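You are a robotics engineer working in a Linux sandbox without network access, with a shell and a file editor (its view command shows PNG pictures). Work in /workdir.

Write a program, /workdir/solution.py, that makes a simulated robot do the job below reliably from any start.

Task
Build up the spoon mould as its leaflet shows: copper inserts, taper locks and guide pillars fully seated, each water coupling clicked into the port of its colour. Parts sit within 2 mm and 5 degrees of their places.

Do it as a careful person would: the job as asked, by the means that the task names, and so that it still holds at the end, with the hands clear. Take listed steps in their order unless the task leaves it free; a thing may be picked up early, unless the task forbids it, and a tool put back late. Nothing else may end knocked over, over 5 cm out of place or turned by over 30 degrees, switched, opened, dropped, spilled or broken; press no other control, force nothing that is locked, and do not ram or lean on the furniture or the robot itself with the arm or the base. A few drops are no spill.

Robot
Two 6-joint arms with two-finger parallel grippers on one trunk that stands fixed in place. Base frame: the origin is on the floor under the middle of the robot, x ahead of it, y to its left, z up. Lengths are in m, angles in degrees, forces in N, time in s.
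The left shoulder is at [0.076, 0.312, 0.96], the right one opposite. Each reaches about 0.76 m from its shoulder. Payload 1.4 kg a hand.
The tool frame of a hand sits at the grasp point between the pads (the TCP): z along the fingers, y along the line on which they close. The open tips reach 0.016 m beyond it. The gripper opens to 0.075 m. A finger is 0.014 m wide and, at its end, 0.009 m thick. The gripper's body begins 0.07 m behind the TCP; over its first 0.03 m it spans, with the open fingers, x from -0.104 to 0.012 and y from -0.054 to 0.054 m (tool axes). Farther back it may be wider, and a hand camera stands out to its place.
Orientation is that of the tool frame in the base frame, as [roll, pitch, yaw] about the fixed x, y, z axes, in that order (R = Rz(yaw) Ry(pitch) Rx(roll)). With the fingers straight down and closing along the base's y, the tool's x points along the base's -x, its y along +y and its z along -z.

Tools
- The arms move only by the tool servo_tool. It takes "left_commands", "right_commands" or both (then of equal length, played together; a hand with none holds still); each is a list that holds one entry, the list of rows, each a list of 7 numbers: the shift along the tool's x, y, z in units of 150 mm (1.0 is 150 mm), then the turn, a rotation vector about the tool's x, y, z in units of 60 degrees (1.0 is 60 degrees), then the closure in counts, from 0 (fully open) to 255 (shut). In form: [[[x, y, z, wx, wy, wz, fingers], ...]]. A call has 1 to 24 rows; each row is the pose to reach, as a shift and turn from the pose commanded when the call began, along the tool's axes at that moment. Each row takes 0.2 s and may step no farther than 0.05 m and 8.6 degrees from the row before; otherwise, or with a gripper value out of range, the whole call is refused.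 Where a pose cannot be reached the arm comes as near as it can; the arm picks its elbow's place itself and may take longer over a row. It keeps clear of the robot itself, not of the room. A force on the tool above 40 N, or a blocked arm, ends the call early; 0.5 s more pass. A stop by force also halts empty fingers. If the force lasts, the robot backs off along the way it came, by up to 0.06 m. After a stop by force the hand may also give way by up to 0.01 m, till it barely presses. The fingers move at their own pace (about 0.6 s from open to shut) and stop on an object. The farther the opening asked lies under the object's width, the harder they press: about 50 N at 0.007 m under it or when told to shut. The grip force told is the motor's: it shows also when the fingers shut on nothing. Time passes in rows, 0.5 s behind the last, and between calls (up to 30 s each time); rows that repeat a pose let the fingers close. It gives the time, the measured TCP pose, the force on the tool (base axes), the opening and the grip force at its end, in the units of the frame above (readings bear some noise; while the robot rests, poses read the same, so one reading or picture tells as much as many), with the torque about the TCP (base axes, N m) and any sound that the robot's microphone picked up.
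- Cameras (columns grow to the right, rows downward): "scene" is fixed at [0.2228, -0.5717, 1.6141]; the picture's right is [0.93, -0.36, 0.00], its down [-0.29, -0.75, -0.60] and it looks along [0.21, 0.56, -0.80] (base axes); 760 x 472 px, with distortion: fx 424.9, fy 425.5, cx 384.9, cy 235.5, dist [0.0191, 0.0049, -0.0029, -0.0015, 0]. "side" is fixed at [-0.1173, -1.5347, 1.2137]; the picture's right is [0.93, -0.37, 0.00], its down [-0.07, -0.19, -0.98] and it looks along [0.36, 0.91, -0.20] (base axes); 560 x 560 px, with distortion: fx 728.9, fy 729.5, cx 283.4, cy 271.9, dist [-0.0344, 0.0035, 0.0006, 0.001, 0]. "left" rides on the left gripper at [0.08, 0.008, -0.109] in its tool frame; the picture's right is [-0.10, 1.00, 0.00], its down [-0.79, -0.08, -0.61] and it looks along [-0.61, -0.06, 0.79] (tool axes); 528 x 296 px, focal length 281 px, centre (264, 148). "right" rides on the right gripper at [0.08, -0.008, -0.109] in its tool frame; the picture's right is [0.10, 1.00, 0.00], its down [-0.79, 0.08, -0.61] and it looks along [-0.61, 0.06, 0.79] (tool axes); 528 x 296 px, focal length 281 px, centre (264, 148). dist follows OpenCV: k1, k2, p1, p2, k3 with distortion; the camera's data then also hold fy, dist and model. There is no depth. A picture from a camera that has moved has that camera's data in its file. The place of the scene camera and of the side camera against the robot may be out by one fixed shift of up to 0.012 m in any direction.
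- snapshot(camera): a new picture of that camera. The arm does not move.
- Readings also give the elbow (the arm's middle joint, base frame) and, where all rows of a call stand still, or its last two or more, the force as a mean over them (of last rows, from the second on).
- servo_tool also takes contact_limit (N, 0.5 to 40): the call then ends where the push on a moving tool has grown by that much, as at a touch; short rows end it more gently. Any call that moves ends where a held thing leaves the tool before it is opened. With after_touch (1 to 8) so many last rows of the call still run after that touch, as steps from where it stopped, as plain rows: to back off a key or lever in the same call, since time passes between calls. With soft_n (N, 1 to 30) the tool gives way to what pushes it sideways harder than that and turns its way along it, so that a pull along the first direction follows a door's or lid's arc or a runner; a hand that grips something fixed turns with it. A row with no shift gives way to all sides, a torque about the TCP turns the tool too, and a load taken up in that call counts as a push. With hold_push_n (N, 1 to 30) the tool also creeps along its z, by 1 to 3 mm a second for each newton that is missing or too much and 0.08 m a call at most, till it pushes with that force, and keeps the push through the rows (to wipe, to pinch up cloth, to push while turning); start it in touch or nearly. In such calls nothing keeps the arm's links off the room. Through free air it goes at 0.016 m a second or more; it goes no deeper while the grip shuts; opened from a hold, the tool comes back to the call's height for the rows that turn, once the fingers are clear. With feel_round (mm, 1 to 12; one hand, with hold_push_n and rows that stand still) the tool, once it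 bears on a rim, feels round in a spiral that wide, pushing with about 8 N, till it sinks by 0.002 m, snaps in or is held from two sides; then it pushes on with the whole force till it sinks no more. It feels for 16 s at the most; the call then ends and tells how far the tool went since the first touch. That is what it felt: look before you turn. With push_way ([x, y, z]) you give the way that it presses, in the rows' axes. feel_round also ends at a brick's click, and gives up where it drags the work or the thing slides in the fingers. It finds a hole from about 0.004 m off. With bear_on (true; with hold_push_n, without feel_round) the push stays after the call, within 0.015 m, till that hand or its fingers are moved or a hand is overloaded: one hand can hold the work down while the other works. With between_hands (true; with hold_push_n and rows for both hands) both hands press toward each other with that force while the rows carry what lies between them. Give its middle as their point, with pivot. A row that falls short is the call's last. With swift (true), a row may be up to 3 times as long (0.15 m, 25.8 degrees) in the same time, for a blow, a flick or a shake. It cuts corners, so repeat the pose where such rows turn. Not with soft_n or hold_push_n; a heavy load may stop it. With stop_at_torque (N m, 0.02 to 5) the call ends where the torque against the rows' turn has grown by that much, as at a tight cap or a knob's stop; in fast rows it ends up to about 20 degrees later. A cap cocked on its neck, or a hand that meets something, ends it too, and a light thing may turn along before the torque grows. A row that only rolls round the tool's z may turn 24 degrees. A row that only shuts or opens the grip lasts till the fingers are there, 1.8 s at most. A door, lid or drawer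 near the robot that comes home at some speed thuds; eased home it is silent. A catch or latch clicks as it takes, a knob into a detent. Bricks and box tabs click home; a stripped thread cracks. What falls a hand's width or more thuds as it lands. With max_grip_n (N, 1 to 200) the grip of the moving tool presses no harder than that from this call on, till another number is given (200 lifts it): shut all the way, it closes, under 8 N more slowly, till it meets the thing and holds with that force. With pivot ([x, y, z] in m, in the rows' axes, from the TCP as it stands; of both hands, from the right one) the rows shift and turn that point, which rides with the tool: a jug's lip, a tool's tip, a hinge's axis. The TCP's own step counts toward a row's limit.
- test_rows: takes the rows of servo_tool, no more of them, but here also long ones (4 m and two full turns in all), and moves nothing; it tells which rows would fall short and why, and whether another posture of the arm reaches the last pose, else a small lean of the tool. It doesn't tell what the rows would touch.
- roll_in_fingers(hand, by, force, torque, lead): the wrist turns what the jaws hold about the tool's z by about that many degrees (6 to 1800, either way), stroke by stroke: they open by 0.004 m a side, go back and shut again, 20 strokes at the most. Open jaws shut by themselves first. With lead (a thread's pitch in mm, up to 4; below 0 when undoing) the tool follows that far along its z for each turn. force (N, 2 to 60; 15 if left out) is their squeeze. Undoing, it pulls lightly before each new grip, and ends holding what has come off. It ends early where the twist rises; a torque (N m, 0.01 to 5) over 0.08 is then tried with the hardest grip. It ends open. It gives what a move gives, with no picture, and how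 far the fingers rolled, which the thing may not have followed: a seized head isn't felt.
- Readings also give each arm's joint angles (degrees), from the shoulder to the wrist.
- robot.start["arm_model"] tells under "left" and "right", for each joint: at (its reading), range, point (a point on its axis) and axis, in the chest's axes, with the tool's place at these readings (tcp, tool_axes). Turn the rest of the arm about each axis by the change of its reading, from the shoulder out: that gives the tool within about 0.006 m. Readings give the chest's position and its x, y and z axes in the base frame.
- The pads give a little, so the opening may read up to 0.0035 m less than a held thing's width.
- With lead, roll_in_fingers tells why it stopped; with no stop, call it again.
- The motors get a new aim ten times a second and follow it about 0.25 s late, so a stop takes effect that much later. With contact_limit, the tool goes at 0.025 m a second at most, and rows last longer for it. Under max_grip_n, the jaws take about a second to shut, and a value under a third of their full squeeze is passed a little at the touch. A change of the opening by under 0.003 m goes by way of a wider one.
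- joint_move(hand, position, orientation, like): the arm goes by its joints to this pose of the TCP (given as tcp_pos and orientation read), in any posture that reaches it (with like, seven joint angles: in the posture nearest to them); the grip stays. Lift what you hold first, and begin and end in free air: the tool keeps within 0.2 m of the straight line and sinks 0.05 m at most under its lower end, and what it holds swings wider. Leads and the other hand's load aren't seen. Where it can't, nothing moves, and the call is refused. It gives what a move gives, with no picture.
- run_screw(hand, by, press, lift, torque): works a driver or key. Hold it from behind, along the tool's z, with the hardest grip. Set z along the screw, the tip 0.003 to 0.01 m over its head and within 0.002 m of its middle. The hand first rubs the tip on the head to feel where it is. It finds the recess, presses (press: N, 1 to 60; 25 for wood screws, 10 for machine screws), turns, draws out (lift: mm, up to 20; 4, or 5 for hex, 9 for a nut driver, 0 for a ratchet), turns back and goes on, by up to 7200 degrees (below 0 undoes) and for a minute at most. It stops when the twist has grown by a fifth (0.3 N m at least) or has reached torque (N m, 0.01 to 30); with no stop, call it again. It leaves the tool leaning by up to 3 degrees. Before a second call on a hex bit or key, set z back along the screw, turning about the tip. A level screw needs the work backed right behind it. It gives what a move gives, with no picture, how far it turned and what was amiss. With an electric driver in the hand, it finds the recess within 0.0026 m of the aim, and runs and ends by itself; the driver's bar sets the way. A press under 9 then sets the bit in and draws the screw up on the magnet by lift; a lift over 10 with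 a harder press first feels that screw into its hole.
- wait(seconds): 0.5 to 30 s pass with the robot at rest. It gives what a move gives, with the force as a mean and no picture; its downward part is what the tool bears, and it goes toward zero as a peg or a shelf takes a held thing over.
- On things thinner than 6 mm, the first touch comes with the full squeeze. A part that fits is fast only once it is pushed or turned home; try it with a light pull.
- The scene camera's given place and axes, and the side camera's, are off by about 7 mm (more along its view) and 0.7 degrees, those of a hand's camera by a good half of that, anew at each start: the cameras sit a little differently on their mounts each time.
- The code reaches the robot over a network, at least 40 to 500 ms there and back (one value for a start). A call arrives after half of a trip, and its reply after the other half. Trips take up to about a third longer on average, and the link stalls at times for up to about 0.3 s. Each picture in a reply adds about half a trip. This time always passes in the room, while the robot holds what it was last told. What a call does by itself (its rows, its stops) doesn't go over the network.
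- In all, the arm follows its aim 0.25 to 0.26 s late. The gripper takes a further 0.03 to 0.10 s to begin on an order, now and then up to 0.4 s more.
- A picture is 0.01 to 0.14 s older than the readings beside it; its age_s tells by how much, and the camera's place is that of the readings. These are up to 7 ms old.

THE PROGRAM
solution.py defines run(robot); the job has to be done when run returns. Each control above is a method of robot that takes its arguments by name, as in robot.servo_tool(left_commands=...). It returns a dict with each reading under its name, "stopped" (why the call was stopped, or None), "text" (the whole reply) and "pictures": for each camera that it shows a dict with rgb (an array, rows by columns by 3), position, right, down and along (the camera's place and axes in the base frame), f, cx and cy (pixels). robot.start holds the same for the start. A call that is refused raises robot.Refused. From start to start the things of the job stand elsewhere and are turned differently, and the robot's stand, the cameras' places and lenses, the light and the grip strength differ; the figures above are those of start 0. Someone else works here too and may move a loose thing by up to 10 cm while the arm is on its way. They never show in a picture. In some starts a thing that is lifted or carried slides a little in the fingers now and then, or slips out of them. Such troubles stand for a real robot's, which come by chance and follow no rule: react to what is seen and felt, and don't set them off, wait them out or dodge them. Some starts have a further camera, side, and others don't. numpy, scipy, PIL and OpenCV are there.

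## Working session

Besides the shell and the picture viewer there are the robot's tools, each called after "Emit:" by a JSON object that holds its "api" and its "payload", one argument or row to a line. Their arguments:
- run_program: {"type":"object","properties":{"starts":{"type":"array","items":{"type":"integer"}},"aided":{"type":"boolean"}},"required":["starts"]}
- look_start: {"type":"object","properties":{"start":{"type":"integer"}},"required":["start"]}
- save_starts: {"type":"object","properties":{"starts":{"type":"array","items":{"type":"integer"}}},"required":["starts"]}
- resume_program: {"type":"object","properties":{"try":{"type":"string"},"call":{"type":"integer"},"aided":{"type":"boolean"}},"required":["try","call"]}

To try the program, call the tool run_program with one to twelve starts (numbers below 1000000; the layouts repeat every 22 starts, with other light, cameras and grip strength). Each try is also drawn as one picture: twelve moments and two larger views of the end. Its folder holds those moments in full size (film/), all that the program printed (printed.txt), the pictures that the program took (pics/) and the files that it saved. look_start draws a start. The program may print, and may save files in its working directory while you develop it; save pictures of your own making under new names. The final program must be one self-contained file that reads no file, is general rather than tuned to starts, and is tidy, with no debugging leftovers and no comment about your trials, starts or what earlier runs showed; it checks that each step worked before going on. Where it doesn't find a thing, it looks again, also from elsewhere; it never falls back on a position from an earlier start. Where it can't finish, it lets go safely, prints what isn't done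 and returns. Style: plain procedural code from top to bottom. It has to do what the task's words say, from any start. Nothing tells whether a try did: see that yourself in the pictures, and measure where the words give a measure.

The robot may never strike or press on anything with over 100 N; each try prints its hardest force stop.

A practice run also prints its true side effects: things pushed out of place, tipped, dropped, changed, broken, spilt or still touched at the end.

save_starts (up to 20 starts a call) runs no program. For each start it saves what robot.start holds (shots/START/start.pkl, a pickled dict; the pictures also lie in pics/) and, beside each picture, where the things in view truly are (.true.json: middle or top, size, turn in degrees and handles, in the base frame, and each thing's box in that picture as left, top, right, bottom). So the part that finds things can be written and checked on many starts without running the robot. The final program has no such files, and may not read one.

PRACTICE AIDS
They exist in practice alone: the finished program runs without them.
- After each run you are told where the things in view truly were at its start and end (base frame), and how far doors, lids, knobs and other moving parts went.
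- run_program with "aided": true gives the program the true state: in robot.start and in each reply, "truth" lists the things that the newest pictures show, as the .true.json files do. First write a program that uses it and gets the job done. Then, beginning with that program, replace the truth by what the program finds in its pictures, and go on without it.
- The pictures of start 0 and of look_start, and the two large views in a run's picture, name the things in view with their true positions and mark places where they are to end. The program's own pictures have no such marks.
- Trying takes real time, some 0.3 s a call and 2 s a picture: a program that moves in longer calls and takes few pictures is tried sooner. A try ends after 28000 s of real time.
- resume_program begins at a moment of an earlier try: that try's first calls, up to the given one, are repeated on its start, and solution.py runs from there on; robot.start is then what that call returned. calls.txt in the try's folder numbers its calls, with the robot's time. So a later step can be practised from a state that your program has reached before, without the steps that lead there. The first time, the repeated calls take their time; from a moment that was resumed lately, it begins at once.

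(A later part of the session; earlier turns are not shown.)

```bash
cd /workdir; ls; wc -l src/*; cat mk.sh
```

```text
__pycache__
ba0.py
ba1.py
base.py
core.py
cr.py
data1.pkl
data2.pkl
data3.pkl
dev.py
fing0.py
fing1.py
fit0.py
kerr.py
kerr2.py
kin0.py
kp.py
ld.py
lst.py
m2.py
mk.sh
mo.py
mont.py
moulds.pkl
partfits.pkl
pics
runs
shots
solution.py
src
start0
t1.py
t2.py
t3.py
t3b.py
t3c.py
t4.py
v
vis0.py
  175 src/1_core.py
   83 src/2_move.py
  200 src/3_see.py
  140 src/4_mould.py
   77 src/5_parts.py
  132 src/6_room.py
   32 src/9_test.py
  839 total
#!/bin/bash
cd /workdir; cat src/[1-9]_*.py > solution.py; cp solution.py core.py; python -c "import core"
```

```bash
cd /workdir; cat src/1_core.py src/2_move.py
```

```text
"""Build up the spoon mould: inserts, taper locks, water couplings, guide pillars.

All planning is done in the mould's own frame: origin in the middle of the plate's top face,
x towards the leaflet, y towards the water ports, z up. Lengths are in metres unless a name
or comment says mm; joint angles are in degrees.
"""
import math
from types import SimpleNamespace as Record

import cv2
import numpy as np
from scipy.optimize import least_squares
from scipy.spatial.transform import Rotation

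MM = 0.001
PLATE_HEIGHT = 0.78
TABLE = -0.040
UP = np.array([0.0, 0.0, 1.0])

# What is known during one run: the robot, its arms, the parts and the places.
S = Record()


# ---------------------------------------------------------------- geometry

def turn(vector):
    return cv2.Rodrigues(np.asarray(vector, float))[0]


def turn_vector(R):
    return Rotation.from_matrix(R[:3, :3]).as_rotvec()


def rot_x(degrees):
    return turn([math.radians(degrees), 0, 0])


def rot_y(degrees):
    return turn([0, math.radians(degrees), 0])


def rot_z(degrees):
    return turn([0, 0, math.radians(degrees)])


def frame(R=None, p=(0, 0, 0)):
    M = np.eye(4)
    if R is not None:
        M[:3, :3] = R
    M[:3, 3] = p
    return M


def inverse(M):
    return frame(M[:3, :3].T, -M[:3, :3].T @ M[:3, 3])


def apply(M, points):
    return np.asarray(points) @ M[:3, :3].T + M[:3, 3]


def shifted(M, by):
    return frame(M[:3, :3], M[:3, 3] + by)


def twist(x):
    return frame(turn(x[:3]), x[3:6])


def untwist(M):
    return np.r_[turn_vector(M), M[:3, 3]]


def length(v):
    return np.linalg.norm(v, axis=-1)


def bearing(v):
    return math.degrees(math.atan2(v[1], v[0]))


def wrap(degrees):
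    return (degrees + 180) % 360 - 180


def lean(M):
    """Angle between a thing's own z axis and the vertical."""
    return math.degrees(math.acos(np.clip(M[2, 2], -1, 1)))


def hand_axes(heading, tilt):
    """Fingers closing level, leaning from straight down towards the heading by tilt."""
    return rot_z(heading) @ rot_y(-tilt) @ np.diag([-1.0, 1.0, -1.0])


# ---------------------------------------------------------------- arm model

UPPER_ARM, FOREARM, FOREARM_BEND = 0.264, math.hypot(0.245, 0.06), math.atan2(0.06, 0.245)
WRIST_TO_TCP = np.array([0.044, 0.0, 0.1663])
JOINT_LOW = np.array([-140, -80, 30, -82, 10, -112])
JOINT_HIGH = np.array([165, 110, 165, 82, 170, 112])
CAMERA_MOUNT = frame(Rotation.from_matrix([[-0.0977, -0.7871, -0.6091], [0.9952, -0.0773, -0.0598],
                                           [0.0, -0.6120, 0.7909]]).as_matrix(), [0.0803, 0.0077, -0.1089])


def links(side, q):
    """Elbow, wrist and tool pose in the base frame for six joint angles."""
    R = rot_z(-side * q[0])
    shoulder = np.array([0.06, 0.3 * side, 0.96]) + R @ [0.02, 0, 0]
    R = R @ rot_y(q[1])
    elbow = shoulder + R @ [0, 0, UPPER_ARM]
    R = R @ rot_y(q[2] - 90)
    wrist = elbow + R @ [0.245, 0, 0.06]
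    R = R @ rot_y(q[3])
    flange = wrist + R @ [0.074, 0, 0]
    R = R @ rot_z(side * (q[4] - 90)) @ rot_x(-side * q[5]) @ rot_y(90)
    return elbow, wrist, frame(R, flange + R @ WRIST_TO_TCP)


def forward(side, q):
    return links(side, q)[2]


def backward(side, M):
    """Joint angles for a tool pose in the base frame, or None if it is out of reach."""
    w = M[:3, 3] - M[:3, :3] @ WRIST_TO_TCP - [0.06, 0.3 * side, 0.96]
    swing = bearing(w)
    R = rot_z(-swing) @ M[:3, :3]
    pitch = math.atan2(-R[2, 2], R[0, 2])
    yaw = math.degrees(math.asin(np.clip(R[1, 2], -1, 1)))
    out = math.hypot(w[0], w[1]) - 0.02 - 0.074 * math.cos(pitch)
    rise = w[2] + 0.074 * math.sin(pitch)
    cosine = (out ** 2 + rise ** 2 - UPPER_ARM ** 2 - FOREARM ** 2) / (2 * UPPER_ARM * FOREARM)
    if abs(cosine) > 1:
        return None
    bend = math.acos(cosine)
    q2 = math.atan2(out, rise) - math.atan2(FOREARM * math.sin(bend), UPPER_ARM + FOREARM * cosine)
    q3 = bend + FOREARM_BEND
    R = (rot_y(math.degrees(pitch)) @ rot_z(yaw)).T @ R
    return np.array([-side * swing, math.degrees(q2), math.degrees(q3), math.degrees(pitch - q2 - q3) + 90,
                     90 + side * yaw, -side * math.degrees(math.atan2(R[1, 0], -R[2, 0]))])


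def tool_pose(arm, q=None):
    """Where the tool truly is, in the mould's frame, at the given or the last read joint angles."""
    return arm.fix @ S.base @ forward(arm.side, (arm.q if q is None else q) + arm.offset)


def joints_for(arm, M):
    """Joint readings that put the tool truly at M, or None."""
    q = backward(arm.side, inverse(arm.fix @ S.base) @ M)
    if q is None:
        return None
    q = q - arm.offset
    return q if (q > JOINT_LOW).all() and (q < JOINT_HIGH).all() else None


def point_rates(arm, q, point):
    """How a point of the tool moves per degree of each joint (3 by 6)."""
    here = apply(tool_pose(arm, q), point)
    return np.array([apply(tool_pose(arm, q + 0.01 * step), point) - here for step in np.eye(6)]).T / 0.01


def shoulder_of(arm):
    return apply(S.base, [0.06, 0.3 * arm.side, 0.96])


def new_arm(name, side):
    mirror = np.diag([1.0, side, 1.0, 1.0])
    mount = mirror @ CAMERA_MOUNT @ np.diag([side, 1.0, 1.0, 1.0])
    return Record(name=name, side=side, mount=mount, seen_mount=mount, offset=np.zeros(6), fix=np.eye(4),
                  q=None, aim=None, closure=0, width=0.075, reply=None, held=None,
                  drag={1: np.array([0.35, 1.6, 1.1, 1.0, 1.1, 1.0]), -1: np.array([0.35, 1.9, 1.1, 1.0, 1.1, 1.0])})


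# ---------------------------------------------------------------- moving an arm

# The joints are springs with dry friction: an aim has to lie beyond the wanted angle by the
# joint's drag, and by the give under whatever load the hand bears.
STIFFNESS = np.array([80.0, 80.0, 80.0, 10.0, 10.0, 10.0])


def read(reply):
    for arm in S.arms:
        R = Rotation.from_euler('xyz', reply[arm.name + '_orientation'], degrees=True).as_matrix()
        q = backward(arm.side, frame(R, reply[arm.name + '_tcp_pos']))
        arm.q = np.delete(reply[arm.name + '_joint angles'], 2) if q is None else q
        arm.width = reply[arm.name + '_gripper_width']
    return reply


def joint_move(arm, M):
    """Go to a pose of the base frame by the robot's own joint move, which also resets the aim."""
    angles = Rotation.from_matrix(M[:3, :3]).as_euler('xyz', degrees=True)
    arm.reply = read(S.robot.joint_move(hand=arm.name, position=M[:3, 3].tolist(), orientation=angles.tolist()))
    arm.aim = backward(arm.side, M)


def drive(arm, aims, **options):
    """Play a list of joint aims, a row each or more where the step is long. False if stopped."""
    steps, last = [], arm.aim
    for aim in aims:
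        for count in range(1, 200):
            part = [last + (aim - last) * i / count for i in range(count + 1)]
            poses = [forward(arm.side, q) for q in part]
            moves = np.array([untwist(inverse(a) @ b) for a, b in zip(poses, poses[1:])])
            if length(moves[:, 3:]).max() < 0.048 and length(moves[:, :3]).max() < math.radians(8.3):
                break
        steps += part[1:]
        last = aim
    for first in range(0, len(steps), 20):
        batch = steps[first:first + 20]
        back = inverse(forward(arm.side, arm.aim))
        moves = [untwist(back @ forward(arm.side, q)) for q in batch]
        rows = [(m[3:] / 0.15).tolist() + (m[:3] / math.radians(60)).tolist() + [arm.closure] for m in moves]
        arm.reply = read(S.robot.servo_tool(**{arm.name + '_commands': [rows]}, **options))
        arm.aim = batch[-1]
        if arm.reply['stopped']:
            return False
    return True


def give(arm, q, push=0.0, point=(0, 0, 0)):
    """Extra joint aim that carries the held part and pushes a point of the tool down by push newtons."""
    torque = -push * point_rates(arm, q, point)[2] if push else np.zeros(6)
    if arm.held is not None:
        torque = torque + arm.held.shape.weight * point_rates(arm, q, arm.held.in_hand[:3, 3])[2]
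    return np.degrees(np.degrees(torque) / STIFFNESS)


def drag(arm, way):
    return np.where(way > 0, arm.drag[1], arm.drag[-1]) * way


def follow(arm, path, **options):
    """Move through joint angles, leading each joint by its drag, and learn the drag from where it ends."""
    aims, last, way, run = [], arm.q, np.zeros(6), np.zeros(6)
    for q in path:
        step = q - last
        moves = np.abs(step) > 0.12
        run = np.where(moves & (np.sign(step) != way), 0, run) + np.abs(step) * moves
        way = np.where(moves, np.sign(step), way)
        last = np.where(moves, q, last)
        aims.append(last + drag(arm, way) + give(arm, q))
    arrived = drive(arm, aims + aims[-1:], **options)
    short = (last - arm.q) * way
    S.log.append(('follow', arm.name, last, aims[-1], arm.q, way, run, arm.held and arm.held.shape.weight)) #DEV
    for sign in (1, -1):
        learn = arrived & (way == sign) & (run > 1.0) & (np.abs(short) < 1.5)
        arm.drag[sign] = np.clip(arm.drag[sign] + 0.3 * short * learn, 0.1, 3.0)
    return arrived


def joint_line(start, end, step=7.0):
    count = max(1, math.ceil(np.abs(end - start).max() / step))
    return [start + (end - start) * i / count for i in range(1, count + 1)]
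```

```bash
cd /workdir; cat src/3_see.py src/4_mould.py
```

```text
# ---------------------------------------------------------------- pictures and edge fitting

# Corners of one finger in the tool's frame with the grip shut (mm), and the edges that show against the room.
FINGER = np.array([[7, 0, 16], [7, 2.6, 16], [-7, 0, 16], [7, 7.3, -10.6], [7, 22.5, -47], [-42, 1.4, -27.3],
                   [7, 24, -72], [7, 2, -72], [-78, 2, -72]], float)
FINGER_EDGES = [(1, 3, 10, -1), (3, 4, 12, -1), (0, 2, 4, 1), (2, 5, 14, 1), (0, 1, 1, -1)]


def make_view(picture):
    rgb = picture['rgb']
    focal = np.array([picture['f'], picture.get('fy', picture['f'])])
    centre = np.array([picture['cx'], picture['cy']]) - 0.5
    if picture.get('dist') is not None:
        K = np.array([[focal[0], 0, centre[0]], [0, focal[1], centre[1]], [0, 0, 1]])
        rgb = cv2.undistort(rgb, K, np.array(picture['dist'], float))
    axes = Rotation.from_matrix(np.array([picture['right'], picture['down'], picture['along']]).T).as_matrix()
    free = np.zeros(rgb.shape[:2], np.uint8)
    free[3:-3, 3:-3] = 1
    image = cv2.GaussianBlur(np.sqrt(rgb.astype(np.float32) * 255), (0, 0), 0.6)
    return Record(rgb=rgb, image=image, ridges=edge_field(image, 0.8, 1.3), free=free, focal=focal, centre=centre,
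                  pose=frame(axes, picture['position']))


def edge_field(image, before, after):
    """Edge direction (as a doubled angle) weighted by a saturating edge strength."""
    smooth = cv2.GaussianBlur(image, (0, 0), before)
    gx, gy = cv2.Sobel(smooth, -1, 1, 0) / 8, cv2.Sobel(smooth, -1, 0, 1) / 8
    a, b = (gx * gx - gy * gy).sum(2), 2 * (gx * gy).sum(2)
    return cv2.GaussianBlur(np.dstack([a, b]) / (np.hypot(a, b) + 25)[..., None], (0, 0), after)


def project(view, points):
    local = apply(inverse(view.pose), points)
    return local[..., :2] / np.maximum(local[..., 2:], 0.005) * view.focal + view.centre


def sample(image, pixels):
    """Values of an image at pixel places of any shape; zero outside."""
    flat = pixels.reshape(-1, 2).astype(np.float32)
    padded = np.pad(flat, ((0, -len(flat) % 1024), (0, 0))).reshape(-1, 1024, 2)
    values = cv2.remap(image, padded, None, cv2.INTER_LINEAR)
    return values.reshape(-1, *image.shape[2:])[:len(flat)].reshape(*pixels.shape[:-1], *image.shape[2:])


def cover(view, points, margin=4):
    """Take the picture of a convex body out of what a view may use."""
    hull = cv2.convexHull(np.clip(project(view, points), -4000, 4000).round().astype(np.int32))
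    cv2.fillConvexPoly(view.free, hull, 0)
    cv2.polylines(view.free, [hull], True, 0, 2 * margin)


def corners(low, high):
    return np.array([[x, y, z] for x in (low[0], high[0]) for y in (low[1], high[1]) for z in (low[2], high[2])], float)


def cover_fingers(view, margin):
    half = view.width / MM / 2
    bar = corners((-10, half - 36, -100), (9, half + 24, -64)) * [1, view.arm.side, 1]
    finger = FINGER + [0, half, 0]
    for body in (finger[[0, 1, 2, 3, 5]], finger[[0, 3, 4, 5, 6, 7, 8]]):
        for mirror in (1, -1):
            cover(view, apply(view.pose @ inverse(view.arm.mount), body * [1, mirror, 1] * MM), margin)
    for body in (bar, corners((-30, -50, -95), (8, 50, -73))):
        cover(view, apply(view.pose @ inverse(view.arm.mount), body * MM), margin)


def hand_view(arm, margin=4):
    view = make_view(S.robot.snapshot(camera=arm.name)['pictures'][arm.name])
    view.arm, view.q, view.width, view.pose = arm, arm.q, arm.width, tool_pose(arm) @ arm.mount
    if margin:
        cover_fingers(view, margin)
    S.views.append(view) #DEV
    return view


def line(a, b, count, sign=0):
    """Edge points as rows of place (mm), direction and sign: 1 if it is brighter on the right of the way."""
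    a, b = np.array(a, float), np.array(b, float)
    along = 0.06 + 0.88 * (np.arange(count) + 0.5) / count
    return np.c_[a + (b - a) * along[:, None], np.tile((b - a) / length(b - a), (count, 1)), np.full(count, sign)]


def loop(points, z, spacing, sign=0):
    pairs = zip(points, np.roll(points, -1, 0))
    return np.vstack([line([*a, z], [*b, z], max(2, round(math.dist(a, b) / spacing)), sign) for a, b in pairs])


def oblong(low, high, z, spacing, sign=0):
    return loop(np.array([low[:2], (high[0], low[1]), high[:2], (low[0], high[1])]), z, spacing, sign)


def ring(centre, radius, count, sign=0):
    a = np.arange(count) * 2 * math.pi / count
    spokes = np.c_[np.cos(a), np.sin(a), 0 * a]
    return np.c_[centre + radius * spokes, np.cross(UP, spokes), np.full(count, sign)]


def hidden_by(boxes, points, eye):
    """Which points lie behind any of these boxes, seen from the eye."""
    way = eye - points + 1e-9
    hidden = np.zeros(points.shape[:-1], bool)
    for low, high in boxes:
        a, b = (np.array(low) - points) / way, (np.array(high) - points) / way
        hidden |= np.maximum(np.minimum(a, b).max(-1), 0) < np.maximum(a, b).min(-1)
    return hidden


def edge_pixels(view, outline, pose):
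    """A thing's edge points in space and in the picture, with their normals there and their signs."""
    edges = outline(apply(inverse(pose), view.pose[:3, 3]) / MM)
    points = apply(pose, edges[:, :3] * MM)
    pixels = project(view, points)
    way = project(view, points + 1e-4 * edges[:, 3:6] @ pose[:3, :3].T) - pixels
    way /= length(way)[:, None] + 1e-12
    return points, pixels, np.c_[-way[:, 1], way[:, 0]], edges[:, 6]


def match_edges(view, pixels, normals, signs, reach):
    """Distance along each normal to the likeliest edge within reach, and how far to trust it."""
    steps = np.arange(-reach - 1, reach + 1.01, 0.5)
    rays = pixels[:, None] + normals[:, None] * steps[:, None]
    across = (normals[:, ::-1] * [1, -1])[:, None]
    profile = sum(sample(view.image, rays + across * k) for k in (-1, 0, 1)) / 3
    change = profile[:, 2:] - profile[:, :-2]
    size, steps = length(change), steps[2:-2]
    peak = (size[:, 1:-1] >= size[:, 2:]) & (size[:, 1:-1] > size[:, :-2])
    peak &= (change.sum(2)[:, 1:-1] * signs[:, None] >= 0) & (sample(view.free, rays[:, 2:-2]) > 0)
    merit = peak * np.sqrt(size[:, 1:-1]) * np.exp(-0.5 * (steps / reach) ** 2)
    best, each = merit.argmax(1), np.arange(len(pixels))
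    before, top, after = size[each, best], size[each, best + 1], size[each, best + 2]
    distance = steps[best] + 0.25 * np.clip((before - after) / np.minimum(before - 2 * top + after, -1e-6), -1, 1)
    return distance, (merit.max(1) > 0) * np.clip((top - 2) / 6, 0, 1)


def fit(views, outline, pose, axes, spread, reaches=(5, 4, 3, 2, 2)):
    """Move a thing till its edges lie on those in the views.

    It turns about and shifts along `axes`; spread says how far it is expected to (3 angles, 3 lengths).
    """
    prior = np.diag(1 / np.r_[np.radians(spread[:3]), spread[3:]] ** 2)
    start, total = inverse(axes) @ pose, np.zeros(6)
    for reach in reaches:
        rates, gaps, trust = [], [], []
        for view in views:
            points, pixels, normals, signs = edge_pixels(view, outline, pose)
            gap, weight = match_edges(view, pixels, normals, signs, reach)
            local = apply(inverse(view.pose), points)
            depth = np.maximum(local[:, 2:], 0.005)
            slope = normals * view.focal / depth
            slope = np.c_[slope, -(slope * local[:, :2] / depth).sum(1)] @ view.pose[:3, :3].T @ axes[:3, :3]
            shown = sample(view.free, pixels) > 0
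            rates.append(np.c_[np.cross(apply(inverse(axes), points) - total[3:], slope), slope][shown])
            gaps.append(gap[shown])
            trust.append(weight[shown])
        rates, gaps, trust, step = np.vstack(rates), np.concatenate(gaps), np.concatenate(trust), np.zeros(6)
        for _ in range(6):
            weight = trust / (1 + ((gaps - rates @ step) / (reach / 2.5)) ** 2) ** 2 / 0.6 ** 2
            information = rates.T @ (rates * weight[:, None])
            step = np.linalg.solve(information + prior, rates.T @ (weight * gaps) - prior @ total)
        total = total + step
        pose = axes @ twist(total) @ start
    share = (trust * (np.abs(gaps) < 1.0)).sum() / max(len(gaps), 1)
    return Record(pose=pose, share=share, count=len(gaps), information=information, moved=total)


def edge_scores(view, outline, pose, moves):
    """For each of many rigid moves of a thing: the summed edge support, and the number of points in view."""
    points, _, normals, _ = edge_pixels(view, outline, pose)
    pixels = project(view, points @ moves[:, :3, :3].transpose(0, 2, 1) + moves[:, None, :3, 3])
    doubled = np.c_[normals[:, 0] ** 2 - normals[:, 1] ** 2, 2 * normals[:, 0] * normals[:, 1]]
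    shown = sample(view.free, pixels)
    return ((sample(view.ridges, pixels) * doubled).sum(2) * shown).sum(1), shown.sum(1)


def move_grid(axes, *ranges):
    """Rigid moves on a grid of three turns (degrees) about and three shifts along these axes."""
    grid = np.stack(np.meshgrid(*ranges, indexing='ij'), -1).reshape(-1, 6)
    moves = np.tile(np.eye(4), (len(grid), 1, 1))
    moves[:, :3, :3] = Rotation.from_rotvec(grid[:, :3], degrees=True).as_matrix()
    moves[:, :3, 3] = grid[:, 3:]
    return axes @ moves @ inverse(axes)


def span(limit, step):
    return np.arange(-round(limit / step), round(limit / step) + 1) * step


def search(views, outline, pose, moves, axes, spread, tries=4):
    """Fit from the best supported of the moves; return the fit that explains most edges."""
    score = sum(edge_scores(view, outline, pose, moves)[0] for view in views)
    probe = np.vstack([edge_pixels(views[0], outline, pose)[0][::9]])
    pixels = project(views[0], probe @ moves[:, :3, :3].transpose(0, 2, 1) + moves[:, None, :3, 3])
    fits = []
    for _ in range(tries):
        best = score.argmax()
        fits.append(fit(views, outline, moves[best] @ pose, moves[best] @ axes, spread, (6, 4, 3, 2, 2)))
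        score[np.median(length(pixels - pixels[best]), axis=1) < 4] = -1e9
    return max(fits, key=lambda found: found.share * found.count)


# ---------------------------------------------------------------- the mould and the calibration

# Solid blocks of the mould and the two racks beside it: low and high corner, mm.
PLATE = ((-90, -122, -40), (90, 122, 0))
RUNNER = ((-48.2, -12.9, 0), (48.2, 12.9, 10.9))
MANIFOLD = ((-44.4, 127.6, -40), (44.4, 168, -5.9))
BED = ((-90, -146, -40), (90, 171, -26.2))
RACKS = [((-96, -226, -40), (96, -184, -12)), ((-4, 198, -40), (88, 244, -16))]


def new_places():
    """Where the parts go, in the order of the leaflet; mouth is the middle of the opening (mm)."""
    rows = [('insert', (x, y, 0)) for x in (31, -31) for y in (47, -47)]
    rows += [('lock', (72, 0, 0)), ('lock', (-72, 0, 0)), ('red', (24, 147.8, -5.9)), ('blue', (-24, 147.8, -5.9))]
    rows += [('pillar', (66, 102, 0)), ('pillar', (66, -102, 0)), ('pillar', (-66, 102, 0)), ('thick', (-66, -102, 0))]
    return [Record(kind=kind, mouth=np.array(mouth, float), part=None) for kind, mouth in rows]


def rim(edges, chamfer, eye):
    """The dark edge of a chamfered opening: the chamfer's foot where its face shows, else its top."""
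    inward = np.cross(UP, edges[:, 3:6])
    shows = ((eye - edges[:, :3]) * (inward + UP)).sum(1) > 0
    edges[:, :3] -= chamfer * np.where(shows[:, None], UP, inward)
    return edges


def mould_outline(eye):
    edges = [oblong(*PLATE, 0, 9), oblong(*RUNNER, RUNNER[1][2], 8), oblong(*MANIFOLD, MANIFOLD[1][2], 8, -1),
             line((-90, -120, -26.2), (-90, 120, -26.2), 20), line((-85, -146, -26.2), (85, -146, -26.2), 14),
             line((-85, 171, -26.2), (-55, 171, -26.2), 5)]
    blocks = [RUNNER, MANIFOLD, (PLATE[0], (90, 122, -3))]
    for place in S.places:
        x, y, _ = place.mouth
        if place.kind == 'insert':
            low, high = (x - 19.2, y - 31.2, 0), (x + 19.2, y + 31.2, 11)
            sides = oblong(low, high, 11 if place.part else 0, 6.5, -1 if place.part else 1)
            sides = sides[(sides[:, :2] - [x, y]) @ [-1, 1] * np.sign(y) < 40]
            edges.append(sides * [1, 1, 1, 1, 1, 1, 0] if place.part else rim(sides, 1.5, eye))
            blocks += [(low, high)] * bool(place.part)
        elif place.kind in ('red', 'blue'):
            edges.append(ring(place.mouth, 15.1, 18, 1))
        elif not place.part:
            edges.append(rim(ring(place.mouth, 7.9 if place.kind == 'pillar' else 9.9, 16, 1), 1.3, eye))
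        if place.part and place.kind != 'insert':
            blocks.append((place.mouth - [12, 12, 1], place.mouth + [12, 12, 52 if place.kind in ('pillar', 'thick') else 30]))
    edges = np.vstack(edges)
    return edges[~hidden_by([(np.add(low, 0.3), np.add(high, -0.3)) for low, high in blocks], edges[:, :3], eye)]


def find_mould(view):
    """The mould's pose in the base frame from a fixed camera's picture, or None."""
    cell, half = 0.003, 54
    x, y = np.meshgrid(np.arange(0.1, 1.0, cell), np.arange(-0.6, 0.6, cell))
    above = sample(view.image, project(view, np.dstack([x, y, np.full_like(x, PLATE_HEIGHT)])))
    field = edge_field(above, 0.3, 0.6)
    edges = mould_outline(np.array([0, 0, 1000.0]))
    edges = edges[np.abs(edges[:, 2]) < 3]
    found = []
    for yaw in range(-90, 90, 3):
        cells = np.round(edges[:, :3] @ rot_z(yaw).T * MM / cell).astype(int) + half
        way = edges[:, 3:6] @ rot_z(yaw).T
        pattern = np.zeros((2 * half + 1, 2 * half + 1, 2), np.float32)
        pattern[cells[:, 1], cells[:, 0]] = np.c_[way[:, 1] ** 2 - way[:, 0] ** 2, -2 * way[:, 0] * way[:, 1]]
        _, score, _, (i, j) = cv2.minMaxLoc(cv2.matchTemplate(field, pattern, cv2.TM_CCORR))
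        for flip in (0, 180):
            pose = frame(rot_z(yaw + flip), [x[0, i + half], y[j + half, 0], PLATE_HEIGHT])
            found.append((score / len(edges) + 0.3 * np.clip(port_contrast(view, pose), -0.3, 0.3), pose))
    pose = max(found, key=lambda pair: pair[0])[1]
    best = fit([view], mould_outline, pose, pose, [0.7, 0.7, 3, 0.01, 0.01, 0.005], (3, 2, 2, 1.5))
    S.log.append(('mould', best.share, port_contrast(view, best.pose))) #DEV
    return best.pose if best.share > 0.45 and port_contrast(view, best.pose) > 0.1 else None


def port_contrast(view, pose):
    """How much redder the red port's ring is than the blue one's."""
    colours = [sample(view.image, project(view, apply(pose, ring(place.mouth, 11, 16)[:, :3] * MM))).mean(0)
               for place in S.places if place.kind in ('red', 'blue')]
    red, blue = [(c[0] - c[2]) / (c.mean() + 1) for c in colours]
    return red - blue


def finger_outline(eye):
    return np.vstack([line((FINGER[a] + [0, 37.5, 0]) * [1, m, 1], (FINGER[b] + [0, 37.5, 0]) * [1, m, 1], count, sign * m)
                      for m in (1, -1) for a, b, count, sign in FINGER_EDGES])


def measure_mount(arm, views):
    """Where the camera sits on the hand, from pictures of the open fingers. False if they are not found."""
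    bare = [Record(**{**vars(view), 'pose': arm.mount, 'free': np.ones_like(view.free)}) for view in views]
    axes = frame(arm.mount[:3, :3])
    moves = move_grid(axes, 0, 0, 0, span(0.010, MM), span(0.010, MM), span(0.018, 3 * MM))
    found = search(bare, finger_outline, np.eye(4), moves, axes, [0.3, 0.3, 0.3, 0.005, 0.005, 0.008], 2)
    S.log.append(('mount', arm.name, found.share)) #DEV
    if found.share > 0.6:
        arm.mount = arm.seen_mount = inverse(found.pose) @ arm.mount
    return found.share > 0.6


def sight_mould(view, lost=False):
    """Correct a hand view's pose by the mould in it, and keep that for the calibration. False if not seen."""
    camera = view.pose
    if lost:
        moves = move_grid(camera, span(8, 0.5), span(8, 0.5), span(6, 3), 0, 0, 0)
        found = search([view], mould_outline, np.eye(4), moves, camera, [3, 3, 3, 0.02, 0.02, 0.02], 6)
    else:
        found = fit([view], mould_outline, np.eye(4), camera, [0.6, 0.6, 0.6, 0.003, 0.003, 0.003], (6, 4, 3, 2, 2))
    good = found.share > 0.55 and found.count > 70
    S.log.append(('sight', view.arm.name, lost, found.share, found.count, untwist(inverse(camera) @ found.pose @ camera))) #DEV
    if good:
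        view.pose = inverse(found.pose) @ camera
        floor = np.diag(np.r_[np.radians([0.15] * 3), [0.0007] * 3] ** 2)
        scatter = np.linalg.inv(found.information + np.eye(6)) + floor
        S.sights.append(Record(arm=view.arm, q=view.q, pose=view.pose, weight=np.linalg.inv(np.linalg.cholesky(scatter))))
    return good


def calibrate():
    """Fit the robot's stand, the joint offsets and the camera mounts to all sightings of the mould."""
    def take(x):
        S.base = twist(x[:6]) @ S.first_base
        for arm, own in zip(S.arms, x[6:].reshape(2, 12)):
            arm.offset, arm.mount = own[:6], twist(own[6:]) @ arm.seen_mount

    spread = np.r_[np.radians([0.02, 0.02, 1.5]), 0.012, 0.012, 0.002,
                   np.tile(np.r_[[2.5] * 6, np.radians([0.3] * 3), [0.0004] * 3], 2)]

    def misfit(scaled):
        take(scaled * spread)
        errors = []
        for sight in S.sights:
            camera = S.base @ forward(sight.arm.side, sight.q + sight.arm.offset) @ sight.arm.mount
            gap = inverse(sight.pose) @ camera
            error = sight.weight @ np.r_[cv2.Rodrigues(gap[:3, :3])[0].ravel(), gap[:3, 3]]
            errors.append(error / (1 + (error @ error) / 30) ** 0.25)
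        return np.concatenate(errors + [scaled])

    S.calibration = least_squares(misfit, S.calibration, method='lm', max_nfev=250, xtol=1e-4, ftol=1e-4).x
    take(S.calibration * spread)
```

```bash
cd /workdir; cat src/5_parts.py src/6_room.py src/9_test.py ld.py
```

```text
# ---------------------------------------------------------------- the parts

def turned_outline(profile, sign):
    """Outline of a turned part with this profile of (height, radius), mm. The outside is to the right of the way."""
    heights, radii = np.array(profile, float).T
    slopes = np.arctan2(np.diff(radii), np.diff(heights) + 1e-9)
    bulges = np.diff(np.r_[math.pi / 2, slopes, -math.pi / 2]) < -0.3
    rims = np.vstack([ring((0, 0, z), r, max(14, round(3 * r))) for z, r in zip(heights[bulges], radii[bulges])])
    depths = np.linspace(-1, 1, 49)[:, None] ** 3 * 40 + np.linspace(-1, 1, 49)[:, None] * 20

    def outline(eye):
        edges, out = [rims], [rims[:, :3] * [1, 1, 0]]
        for (z0, r0), (z1, r1) in zip(profile, profile[1:]):
            cosine = (r0 + (r1 - r0) / max(z1 - z0, 1e-6) * (eye[2] - z0)) / max(length(eye[:2]), 1e-6)
            if z1 - z0 > 3.5 and abs(cosine) < 1:
                for way in (1, -1):
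                    spoke = rot_z(bearing(eye) + way * math.degrees(math.acos(cosine)))[:, 0]
                    edges.append(line(spoke * r0 + UP * z0, spoke * r1 + UP * z1, round((z1 - z0) / 2.5), 0))
                    out.append(np.tile(spoke, (len(edges[-1]), 1)))
        edges, out = np.vstack(edges), np.vstack(out)
        sight = (edges[:, :3] - eye) / length(edges[:, :3] - eye)[:, None]
        rays = edges[:, None, :3] + sight[:, None] * depths
        inside = length(rays[..., :2]) < np.interp(rays[..., 2], heights + 1e-6 * np.arange(len(heights)), radii, 0, 0) - 0.3
        edges[:, 3:6] *= np.sign((np.cross(sight, edges[:, 3:6]) * out).sum(1) + 1e-9)[:, None]
        edges[:, 6] = sign
        return edges[~inside.any(1)]

    return outline


def turned_shape(profile, bodies, weight, sign=0):
    """bodies are the plain cylinders that stand for it when keeping clear: bottom, top and radius."""
    points = np.vstack([ring((0, 0, z), r, 10)[:, :3] for a, b, r in bodies for z in np.linspace(a, b, 2 + int(b - a) // 10)])
    return Record(outline=turned_outline(profile, sign), points=points * MM, weight=weight, height=profile[-1][0] * MM,
                  bodies=bodies, boxes=[((-r, -r, a), (r, r, b)) for a, b, r in bodies])


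def pillar_shape(r, weight):
    profile = [(0, r - 1), (1, r), (24, r), (24, r + 3), (28, r + 3), (28, r), (68, r), (73, r - 1), (76, r - 3)]
    return turned_shape(profile, [(0, 24, r), (24, 28, r + 3), (28, 76, r)], weight)


def coupling_shape():
    profile = [(0, 4), (0.7, 4.5), (14, 4.5), (14, 9.3), (15, 10), (31, 10), (32, 9.3), (32, 4.8), (45, 4.8), (46, 4)]
    return turned_shape(profile, [(0, 14, 4.5), (14, 32, 10), (32, 46, 5)], 0.4)


# An insert seen from above, with its bowl towards +x (mm).
INSERT = np.array([(-31, -19), (31, -19), (31, 8), (20, 19), (-31, 19)], float)
INSERT_HEIGHT = 24


def insert_outline(eye):
    ways = np.roll(INSERT, -1, 0) - INSERT
    facing = ((eye[:2] - INSERT) * ways[:, ::-1] * [1, -1]).sum(1) > 0
    edges = []
    for i, (a, b) in enumerate(zip(INSERT, np.roll(INSERT, -1, 0))):
        for z, seen in ((INSERT_HEIGHT, eye[2] > INSERT_HEIGHT), (0, eye[2] < 0)):
            if seen or facing[i]:
                edges.append(line([*a, z], [*b, z], round(math.dist(a, b) / 3.5)))
        if facing[i] != facing[i - 1]:
            edges.append(line([*a, 0], [*a, INSERT_HEIGHT], 8))
    return np.vstack(edges)


def insert_shape():
    box = ((-31, -19, 0), (31, 19, INSERT_HEIGHT))
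    points = np.vstack([loop(INSERT, z, 9)[:, :3] for z in (0, 12, 24)] + [np.c_[INSERT, np.full(5, z)] for z in (0, 24)])
    return Record(outline=insert_outline, points=points * MM, weight=4.0, height=INSERT_HEIGHT * MM, boxes=[box])


SHAPES = {'insert': insert_shape(), 'red': coupling_shape(), 'blue': coupling_shape(),
          'lock': turned_shape([(0, 9), (1, 10), (12, 10), (12, 13.5), (22, 13.5), (22, 10.5), (35, 7.5)],
                               [(0, 12, 10), (12, 22, 13.5), (22, 35, 10.5)], 1.0, 1),
          'pillar': pillar_shape(8, 1.2), 'thick': pillar_shape(10, 1.8)}


# ---------------------------------------------------------------- keeping clear

def filled(low, high, spacing):
    """Points all over the faces of a box."""
    axes = [np.linspace(a, b, max(2, math.ceil((b - a) / spacing) + 1)) for a, b in zip(low, high)]
    points = np.stack(np.meshgrid(*axes), -1).reshape(-1, 3)
    return points[((points == low) | (points == high)).any(1)]


def finger_points():
    """Points on the wedge of one finger (mm)."""
    points = []
    for z in (16, 11, 5, -2, -10, -20, -30, -42, -55, -70):
        far, thick = max(-7 - 1.1 * (16 - z), -100), np.interp(z, [-47, -11, 16], [23, 9, 6])
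        points += [(x, y, z) for x in np.linspace(7, far, 3 + (16 - z) // 14) for y in (0, thick)]
    return np.array(points)


FINGER_POINTS = finger_points()
BODY_POINTS = np.vstack([filled((-104, -56, -100), (12, 56, -70), 15), filled((-80, -36, -200), (-8, 36, -100), 24),
                         filled((12, -10, -135), (75, 10, -110), 16), filled((68, -25, -142), (110, 25, -100), 14)])


def hand_points(width):
    finger = FINGER_POINTS + [0, width / MM / 2, 0]
    return np.vstack([finger, finger * [1, -1, 1], BODY_POINTS]) * MM


def block(pose, low, high, round_=False):
    """An obstacle: a box in a frame of its own (mm), or the upright cylinder inside that box."""
    middle = apply(pose, np.add(low, high) / 2 * MM)
    return Record(inward=inverse(frame(pose[:3, :3], middle)), middle=middle, half=np.subtract(high, low) / 2 * MM, round=round_)


def obstacles(without=None):
    things = [block(np.eye(4), *box) for box in [PLATE, RUNNER, MANIFOLD, BED, NEIGHBOUR] + RACKS]
    things.append(block(S.leaflet, *LEAFLET))
    for part in S.parts:
        if part is not without and part.pose is not None:
            things += [block(part.pose, *box, part.kind != 'insert') for box in part.shape.boxes]
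    return things


def clearance(points, things, enough=0.03):
    """Smallest distance from the points to the table or a thing, up to what is enough."""
    least = min(enough, points[:, 2].min() - TABLE)
    low, high = points.min(0), points.max(0)
    for thing in things:
        if length(np.clip(thing.middle, low, high) - thing.middle) < length(thing.half) + least:
            local = np.abs(apply(thing.inward, points))
            if thing.round:
                out = np.c_[length(local[:, :2]) - thing.half[0], local[:, 2] - thing.half[2]]
            else:
                out = local - thing.half
            least = min(least, (length(np.maximum(out, 0)) + np.minimum(out.max(1), 0)).min())
    return least


def carried_points(arm):
    points = hand_points(arm.width)
    return points if arm.held is None else np.vstack([points, apply(arm.held.in_hand, arm.held.shape.points)])


def reach_near(arm, M):
    """Joint angles for a pose, with the hand leaning farther out if that is what it takes; or None."""
    for extra in (0, 2, 4, 7, 10, 14, 19, 25, -5, -10, -20):
        q = joints_for(arm, M @ frame(rot_y(-extra)))
        if q is not None:
            return q
    return None


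def upright_path(arm, M, rise):
    """Joint angles on the way straight up from a pose, or None."""
    heights = np.linspace(0, rise, 1 + math.ceil(rise / 0.025))[1:]
    path = [reach_near(arm, shifted(M, UP * height)) for height in heights]
    return None if any(q is None for q in path) else path


def route(arm, goal):
    """Up, across and down to the goal's joint angles, no higher than the things on the way demand."""
    here, there, points, things = tool_pose(arm), tool_pose(arm, goal), carried_points(arm), obstacles(arm.held)
    ends = [clearance(apply(M, points), things) for M in (here, there)]
    best, best_room = joint_line(arm.q, goal), -1.0
    for height in np.arange(min(here[2, 3], there[2, 3]), 0.26, 0.02):
        up, down = (upright_path(arm, M, max(0.0, height - M[2, 3])) for M in (here, there))
        if up is None or down is None:
            continue
        start, end = ([arm.q] + up)[-1], ([goal] + down)[-1]
        room = min(clearance(apply(tool_pose(arm, q), points), things) for q in [start] + joint_line(start, end, 2.5))
        if room > best_room:
            best, best_room = up + joint_line(start, end) + ([goal] + down)[-2::-1], room
        if room > 0.022 or (room > 0.8 * min(ends) > 0.004 and np.abs(end - start).max() < 6):
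            break
    return best


def travel(arm, goal):
    path = route(arm, goal)
    arm.fix = np.eye(4)
    return follow(arm, path)


def rest_pose(arm):
    return frame(hand_axes(0, 0), [0.25, 0.42 * arm.side, 1.0])


def park(arm):
    goal = backward(arm.side, rest_pose(arm))
    if np.abs(arm.q - goal).max() > 6:
        travel(arm, goal)


def viewpoint(arm, target, distance, steepness, swing=0.0, heading=None):
    """Joint angles from which the hand's camera sees the target just below the fingers, or None.

    It looks down by about `steepness`, along `heading` or else turned by `swing` from straight out.
    """
    heading = bearing(target - shoulder_of(arm)) + swing if heading is None else heading
    ray = np.array([0, -0.22, 1]) / math.hypot(0.22, 1)
    points, things = carried_points(arm), obstacles(arm.held)
    changes = [(abs(a) / 20 + abs(b) / 10 + abs(c - 1) / 0.2, a, b, c) for a in span(60, 15) for b in span(30, 5)
               for c in (0.85, 1, 1.15, 1.3, 1.5, 1.8)]
    for _, a, b, c in sorted(changes):
        R = hand_axes(heading + a, 65 - steepness - b) @ arm.mount[:3, :3]
        M = frame(R, target - R @ ray * distance * c) @ inverse(arm.mount)
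        q = joints_for(arm, M)
        if q is not None and steepness + b > 10 and clearance(apply(M, points), things, 0.05) > S.caution:
            return q
    return None


NEIGHBOUR=((0,-700,-40),(130,-335,30));LEAFLET=((0,-190,0),(150,190,260))
def setup(robot):
    S.robot=robot;S.log=[];S.views=[];S.sights=[];S.places=new_places();S.parts=[];S.calibration=np.zeros(30)
    S.arms=[new_arm('left',1),new_arm('right',-1)];S.leaflet=frame(p=(.12,-.015,TABLE));S.caution=.045
    read(robot.start)
# target x, y (mm), distance, steepness, swing
SURVEY={'left':[(-20,30,.40,55,0),(-130,160,.34,72,-25),(70,190,.32,58,5),(-130,-60,.36,62,0),(70,0,.33,50,-10),(0,60,.24,30,25),(-20,100,.26,38,-45)],
 'right':[(-20,-40,.40,55,0),(-130,-220,.34,72,25),(70,-240,.32,58,-5),(-130,0,.36,62,0),(70,-80,.33,50,10),(0,-60,.24,30,-25),(-20,-150,.26,38,45)]}
def survey():
    for arm in S.arms: joint_move(arm,rest_pose(arm))
    scene=make_view(S.robot.snapshot(camera='scene')['pictures']['scene']);M=find_mould(scene)
    scene.pose=inverse(M)@scene.pose;scene.arm=None;S.views.append(scene)
    S.base=S.first_base=inverse(frame(rot_z(bearing(M[:3,0])),[*M[:2,3],PLATE_HEIGHT]))
    for arm in S.arms:
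        for i,(x,y,d,st,sw) in enumerate(SURVEY[arm.name]):
            q=viewpoint(arm,np.array([x*MM,y*MM,TABLE/2]),d,st,sw)
            if q is None: print('noview',arm.name,i);continue
            travel(arm,q);v=hand_view(arm,margin=4 if i else 0)
            if i==0:
                measure_mount(arm,[v]);v.pose=tool_pose(arm)@arm.mount;cover_fingers(v,4)
            if sight_mould(v,lost=i<2) or sight_mould(v,lost=True): calibrate()
        park(arm)
def dump():
    import pickle
    vs=[Record(**{k:x for k,x in vars(v).items() if k not in('image','ridges')}) for v in S.views]
    pickle.dump({**{k:x for k,x in vars(S).items() if k!='robot'},'views':vs},open('S.pkl','wb'))
def run(robot):
    import time;t=time.time()
    setup(robot)
    try: survey()
    finally: dump()
    print(round(time.time()-t),[round(float(l[3]),2) for l in S.log if l[0]=='sight'],[a.offset.round(1) for a in S.arms])
from core import *
import pickle,glob,json,sys,time
np.set_printoptions(precision=2,suppress=True,linewidth=190)
def load(d):
    if isinstance(d,int): d=sorted(glob.glob(f'runs/0*_start{d}/S.pkl'))[0][:-6]
    for k,x in pickle.load(open(d+'/S.pkl','rb')).items(): setattr(S,k,x)
    for v in S.views:
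        v.image=cv2.GaussianBlur(np.sqrt(v.rgb.astype(np.float32)*255),(0,0),.6);v.ridges=edge_field(v.image,.8,1.3)
    return S
def pic(v,sc=1,marks=(),dim=True,crop=None):
    im=v.rgb.copy()
    if dim: im[v.free==0]=im[v.free==0]*[.6,.4,.6]
    im=cv2.resize(im,None,fx=sc,fy=sc,interpolation=cv2.INTER_CUBIC)
    for U,col in marks:
        for u in U:
            if np.abs(u).max()<3000: cv2.circle(im,tuple(np.round(((u+.5)*sc-.5)*16).astype(int).tolist()),12,col,-1,cv2.LINE_AA,4)
    if crop is not None:
        c,w,h=crop;im=cv2.getRectSubPix(im,(w,h),tuple(float(a) for a in np.round((c+.5)*sc)-.5))
    return np.ascontiguousarray((im[::-1,::-1] if getattr(v,'arm',None) else im)[:,:,::-1])
def sheet(ims,cols,out='v/a.png'):
    h=max(i.shape[0] for i in ims);w=max(i.shape[1] for i in ims);ims=[cv2.copyMakeBorder(i,0,h-i.shape[0],0,w-i.shape[1],0) for i in ims]
    while len(ims)%cols: ims.append(ims[0]*0)
    cv2.imwrite(out,np.vstack([np.hstack(ims[k:k+cols]) for k in range(0,len(ims),cols)]))
def text(im,t): cv2.putText(im,str(t),(3,14),0,.5,(0,255,255),1);return im
KIND={'cavity insert':'insert','guide pillar':'pillar','thick guide pillar':'thick','taper lock':'lock','blue water coupling':'blue','red water coupling':'red'}
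def truth(n):
    th={}
    for f in glob.glob(f'shots/{n}/pics/*.true.json'):
        for t in json.load(open(f))['things']:
            if t['name'] in KIND: th[tuple(t['centre'])]=t
    out=[]
    for t in th.values():
        k=KIND[t['name']];R=rot_z(t['yaw']);M=S.base@frame(R,np.array(t['centre'])-[0,0,t['size'][2]/2])
        out.append(Record(kind=k,pose=M,tilt=t['tilt'],centre=apply(S.base,t['centre']),shape=SHAPES[k],t=t))
    return out
HAVE=[0,1,2,3,5,7,10,11,14,15,18]
```

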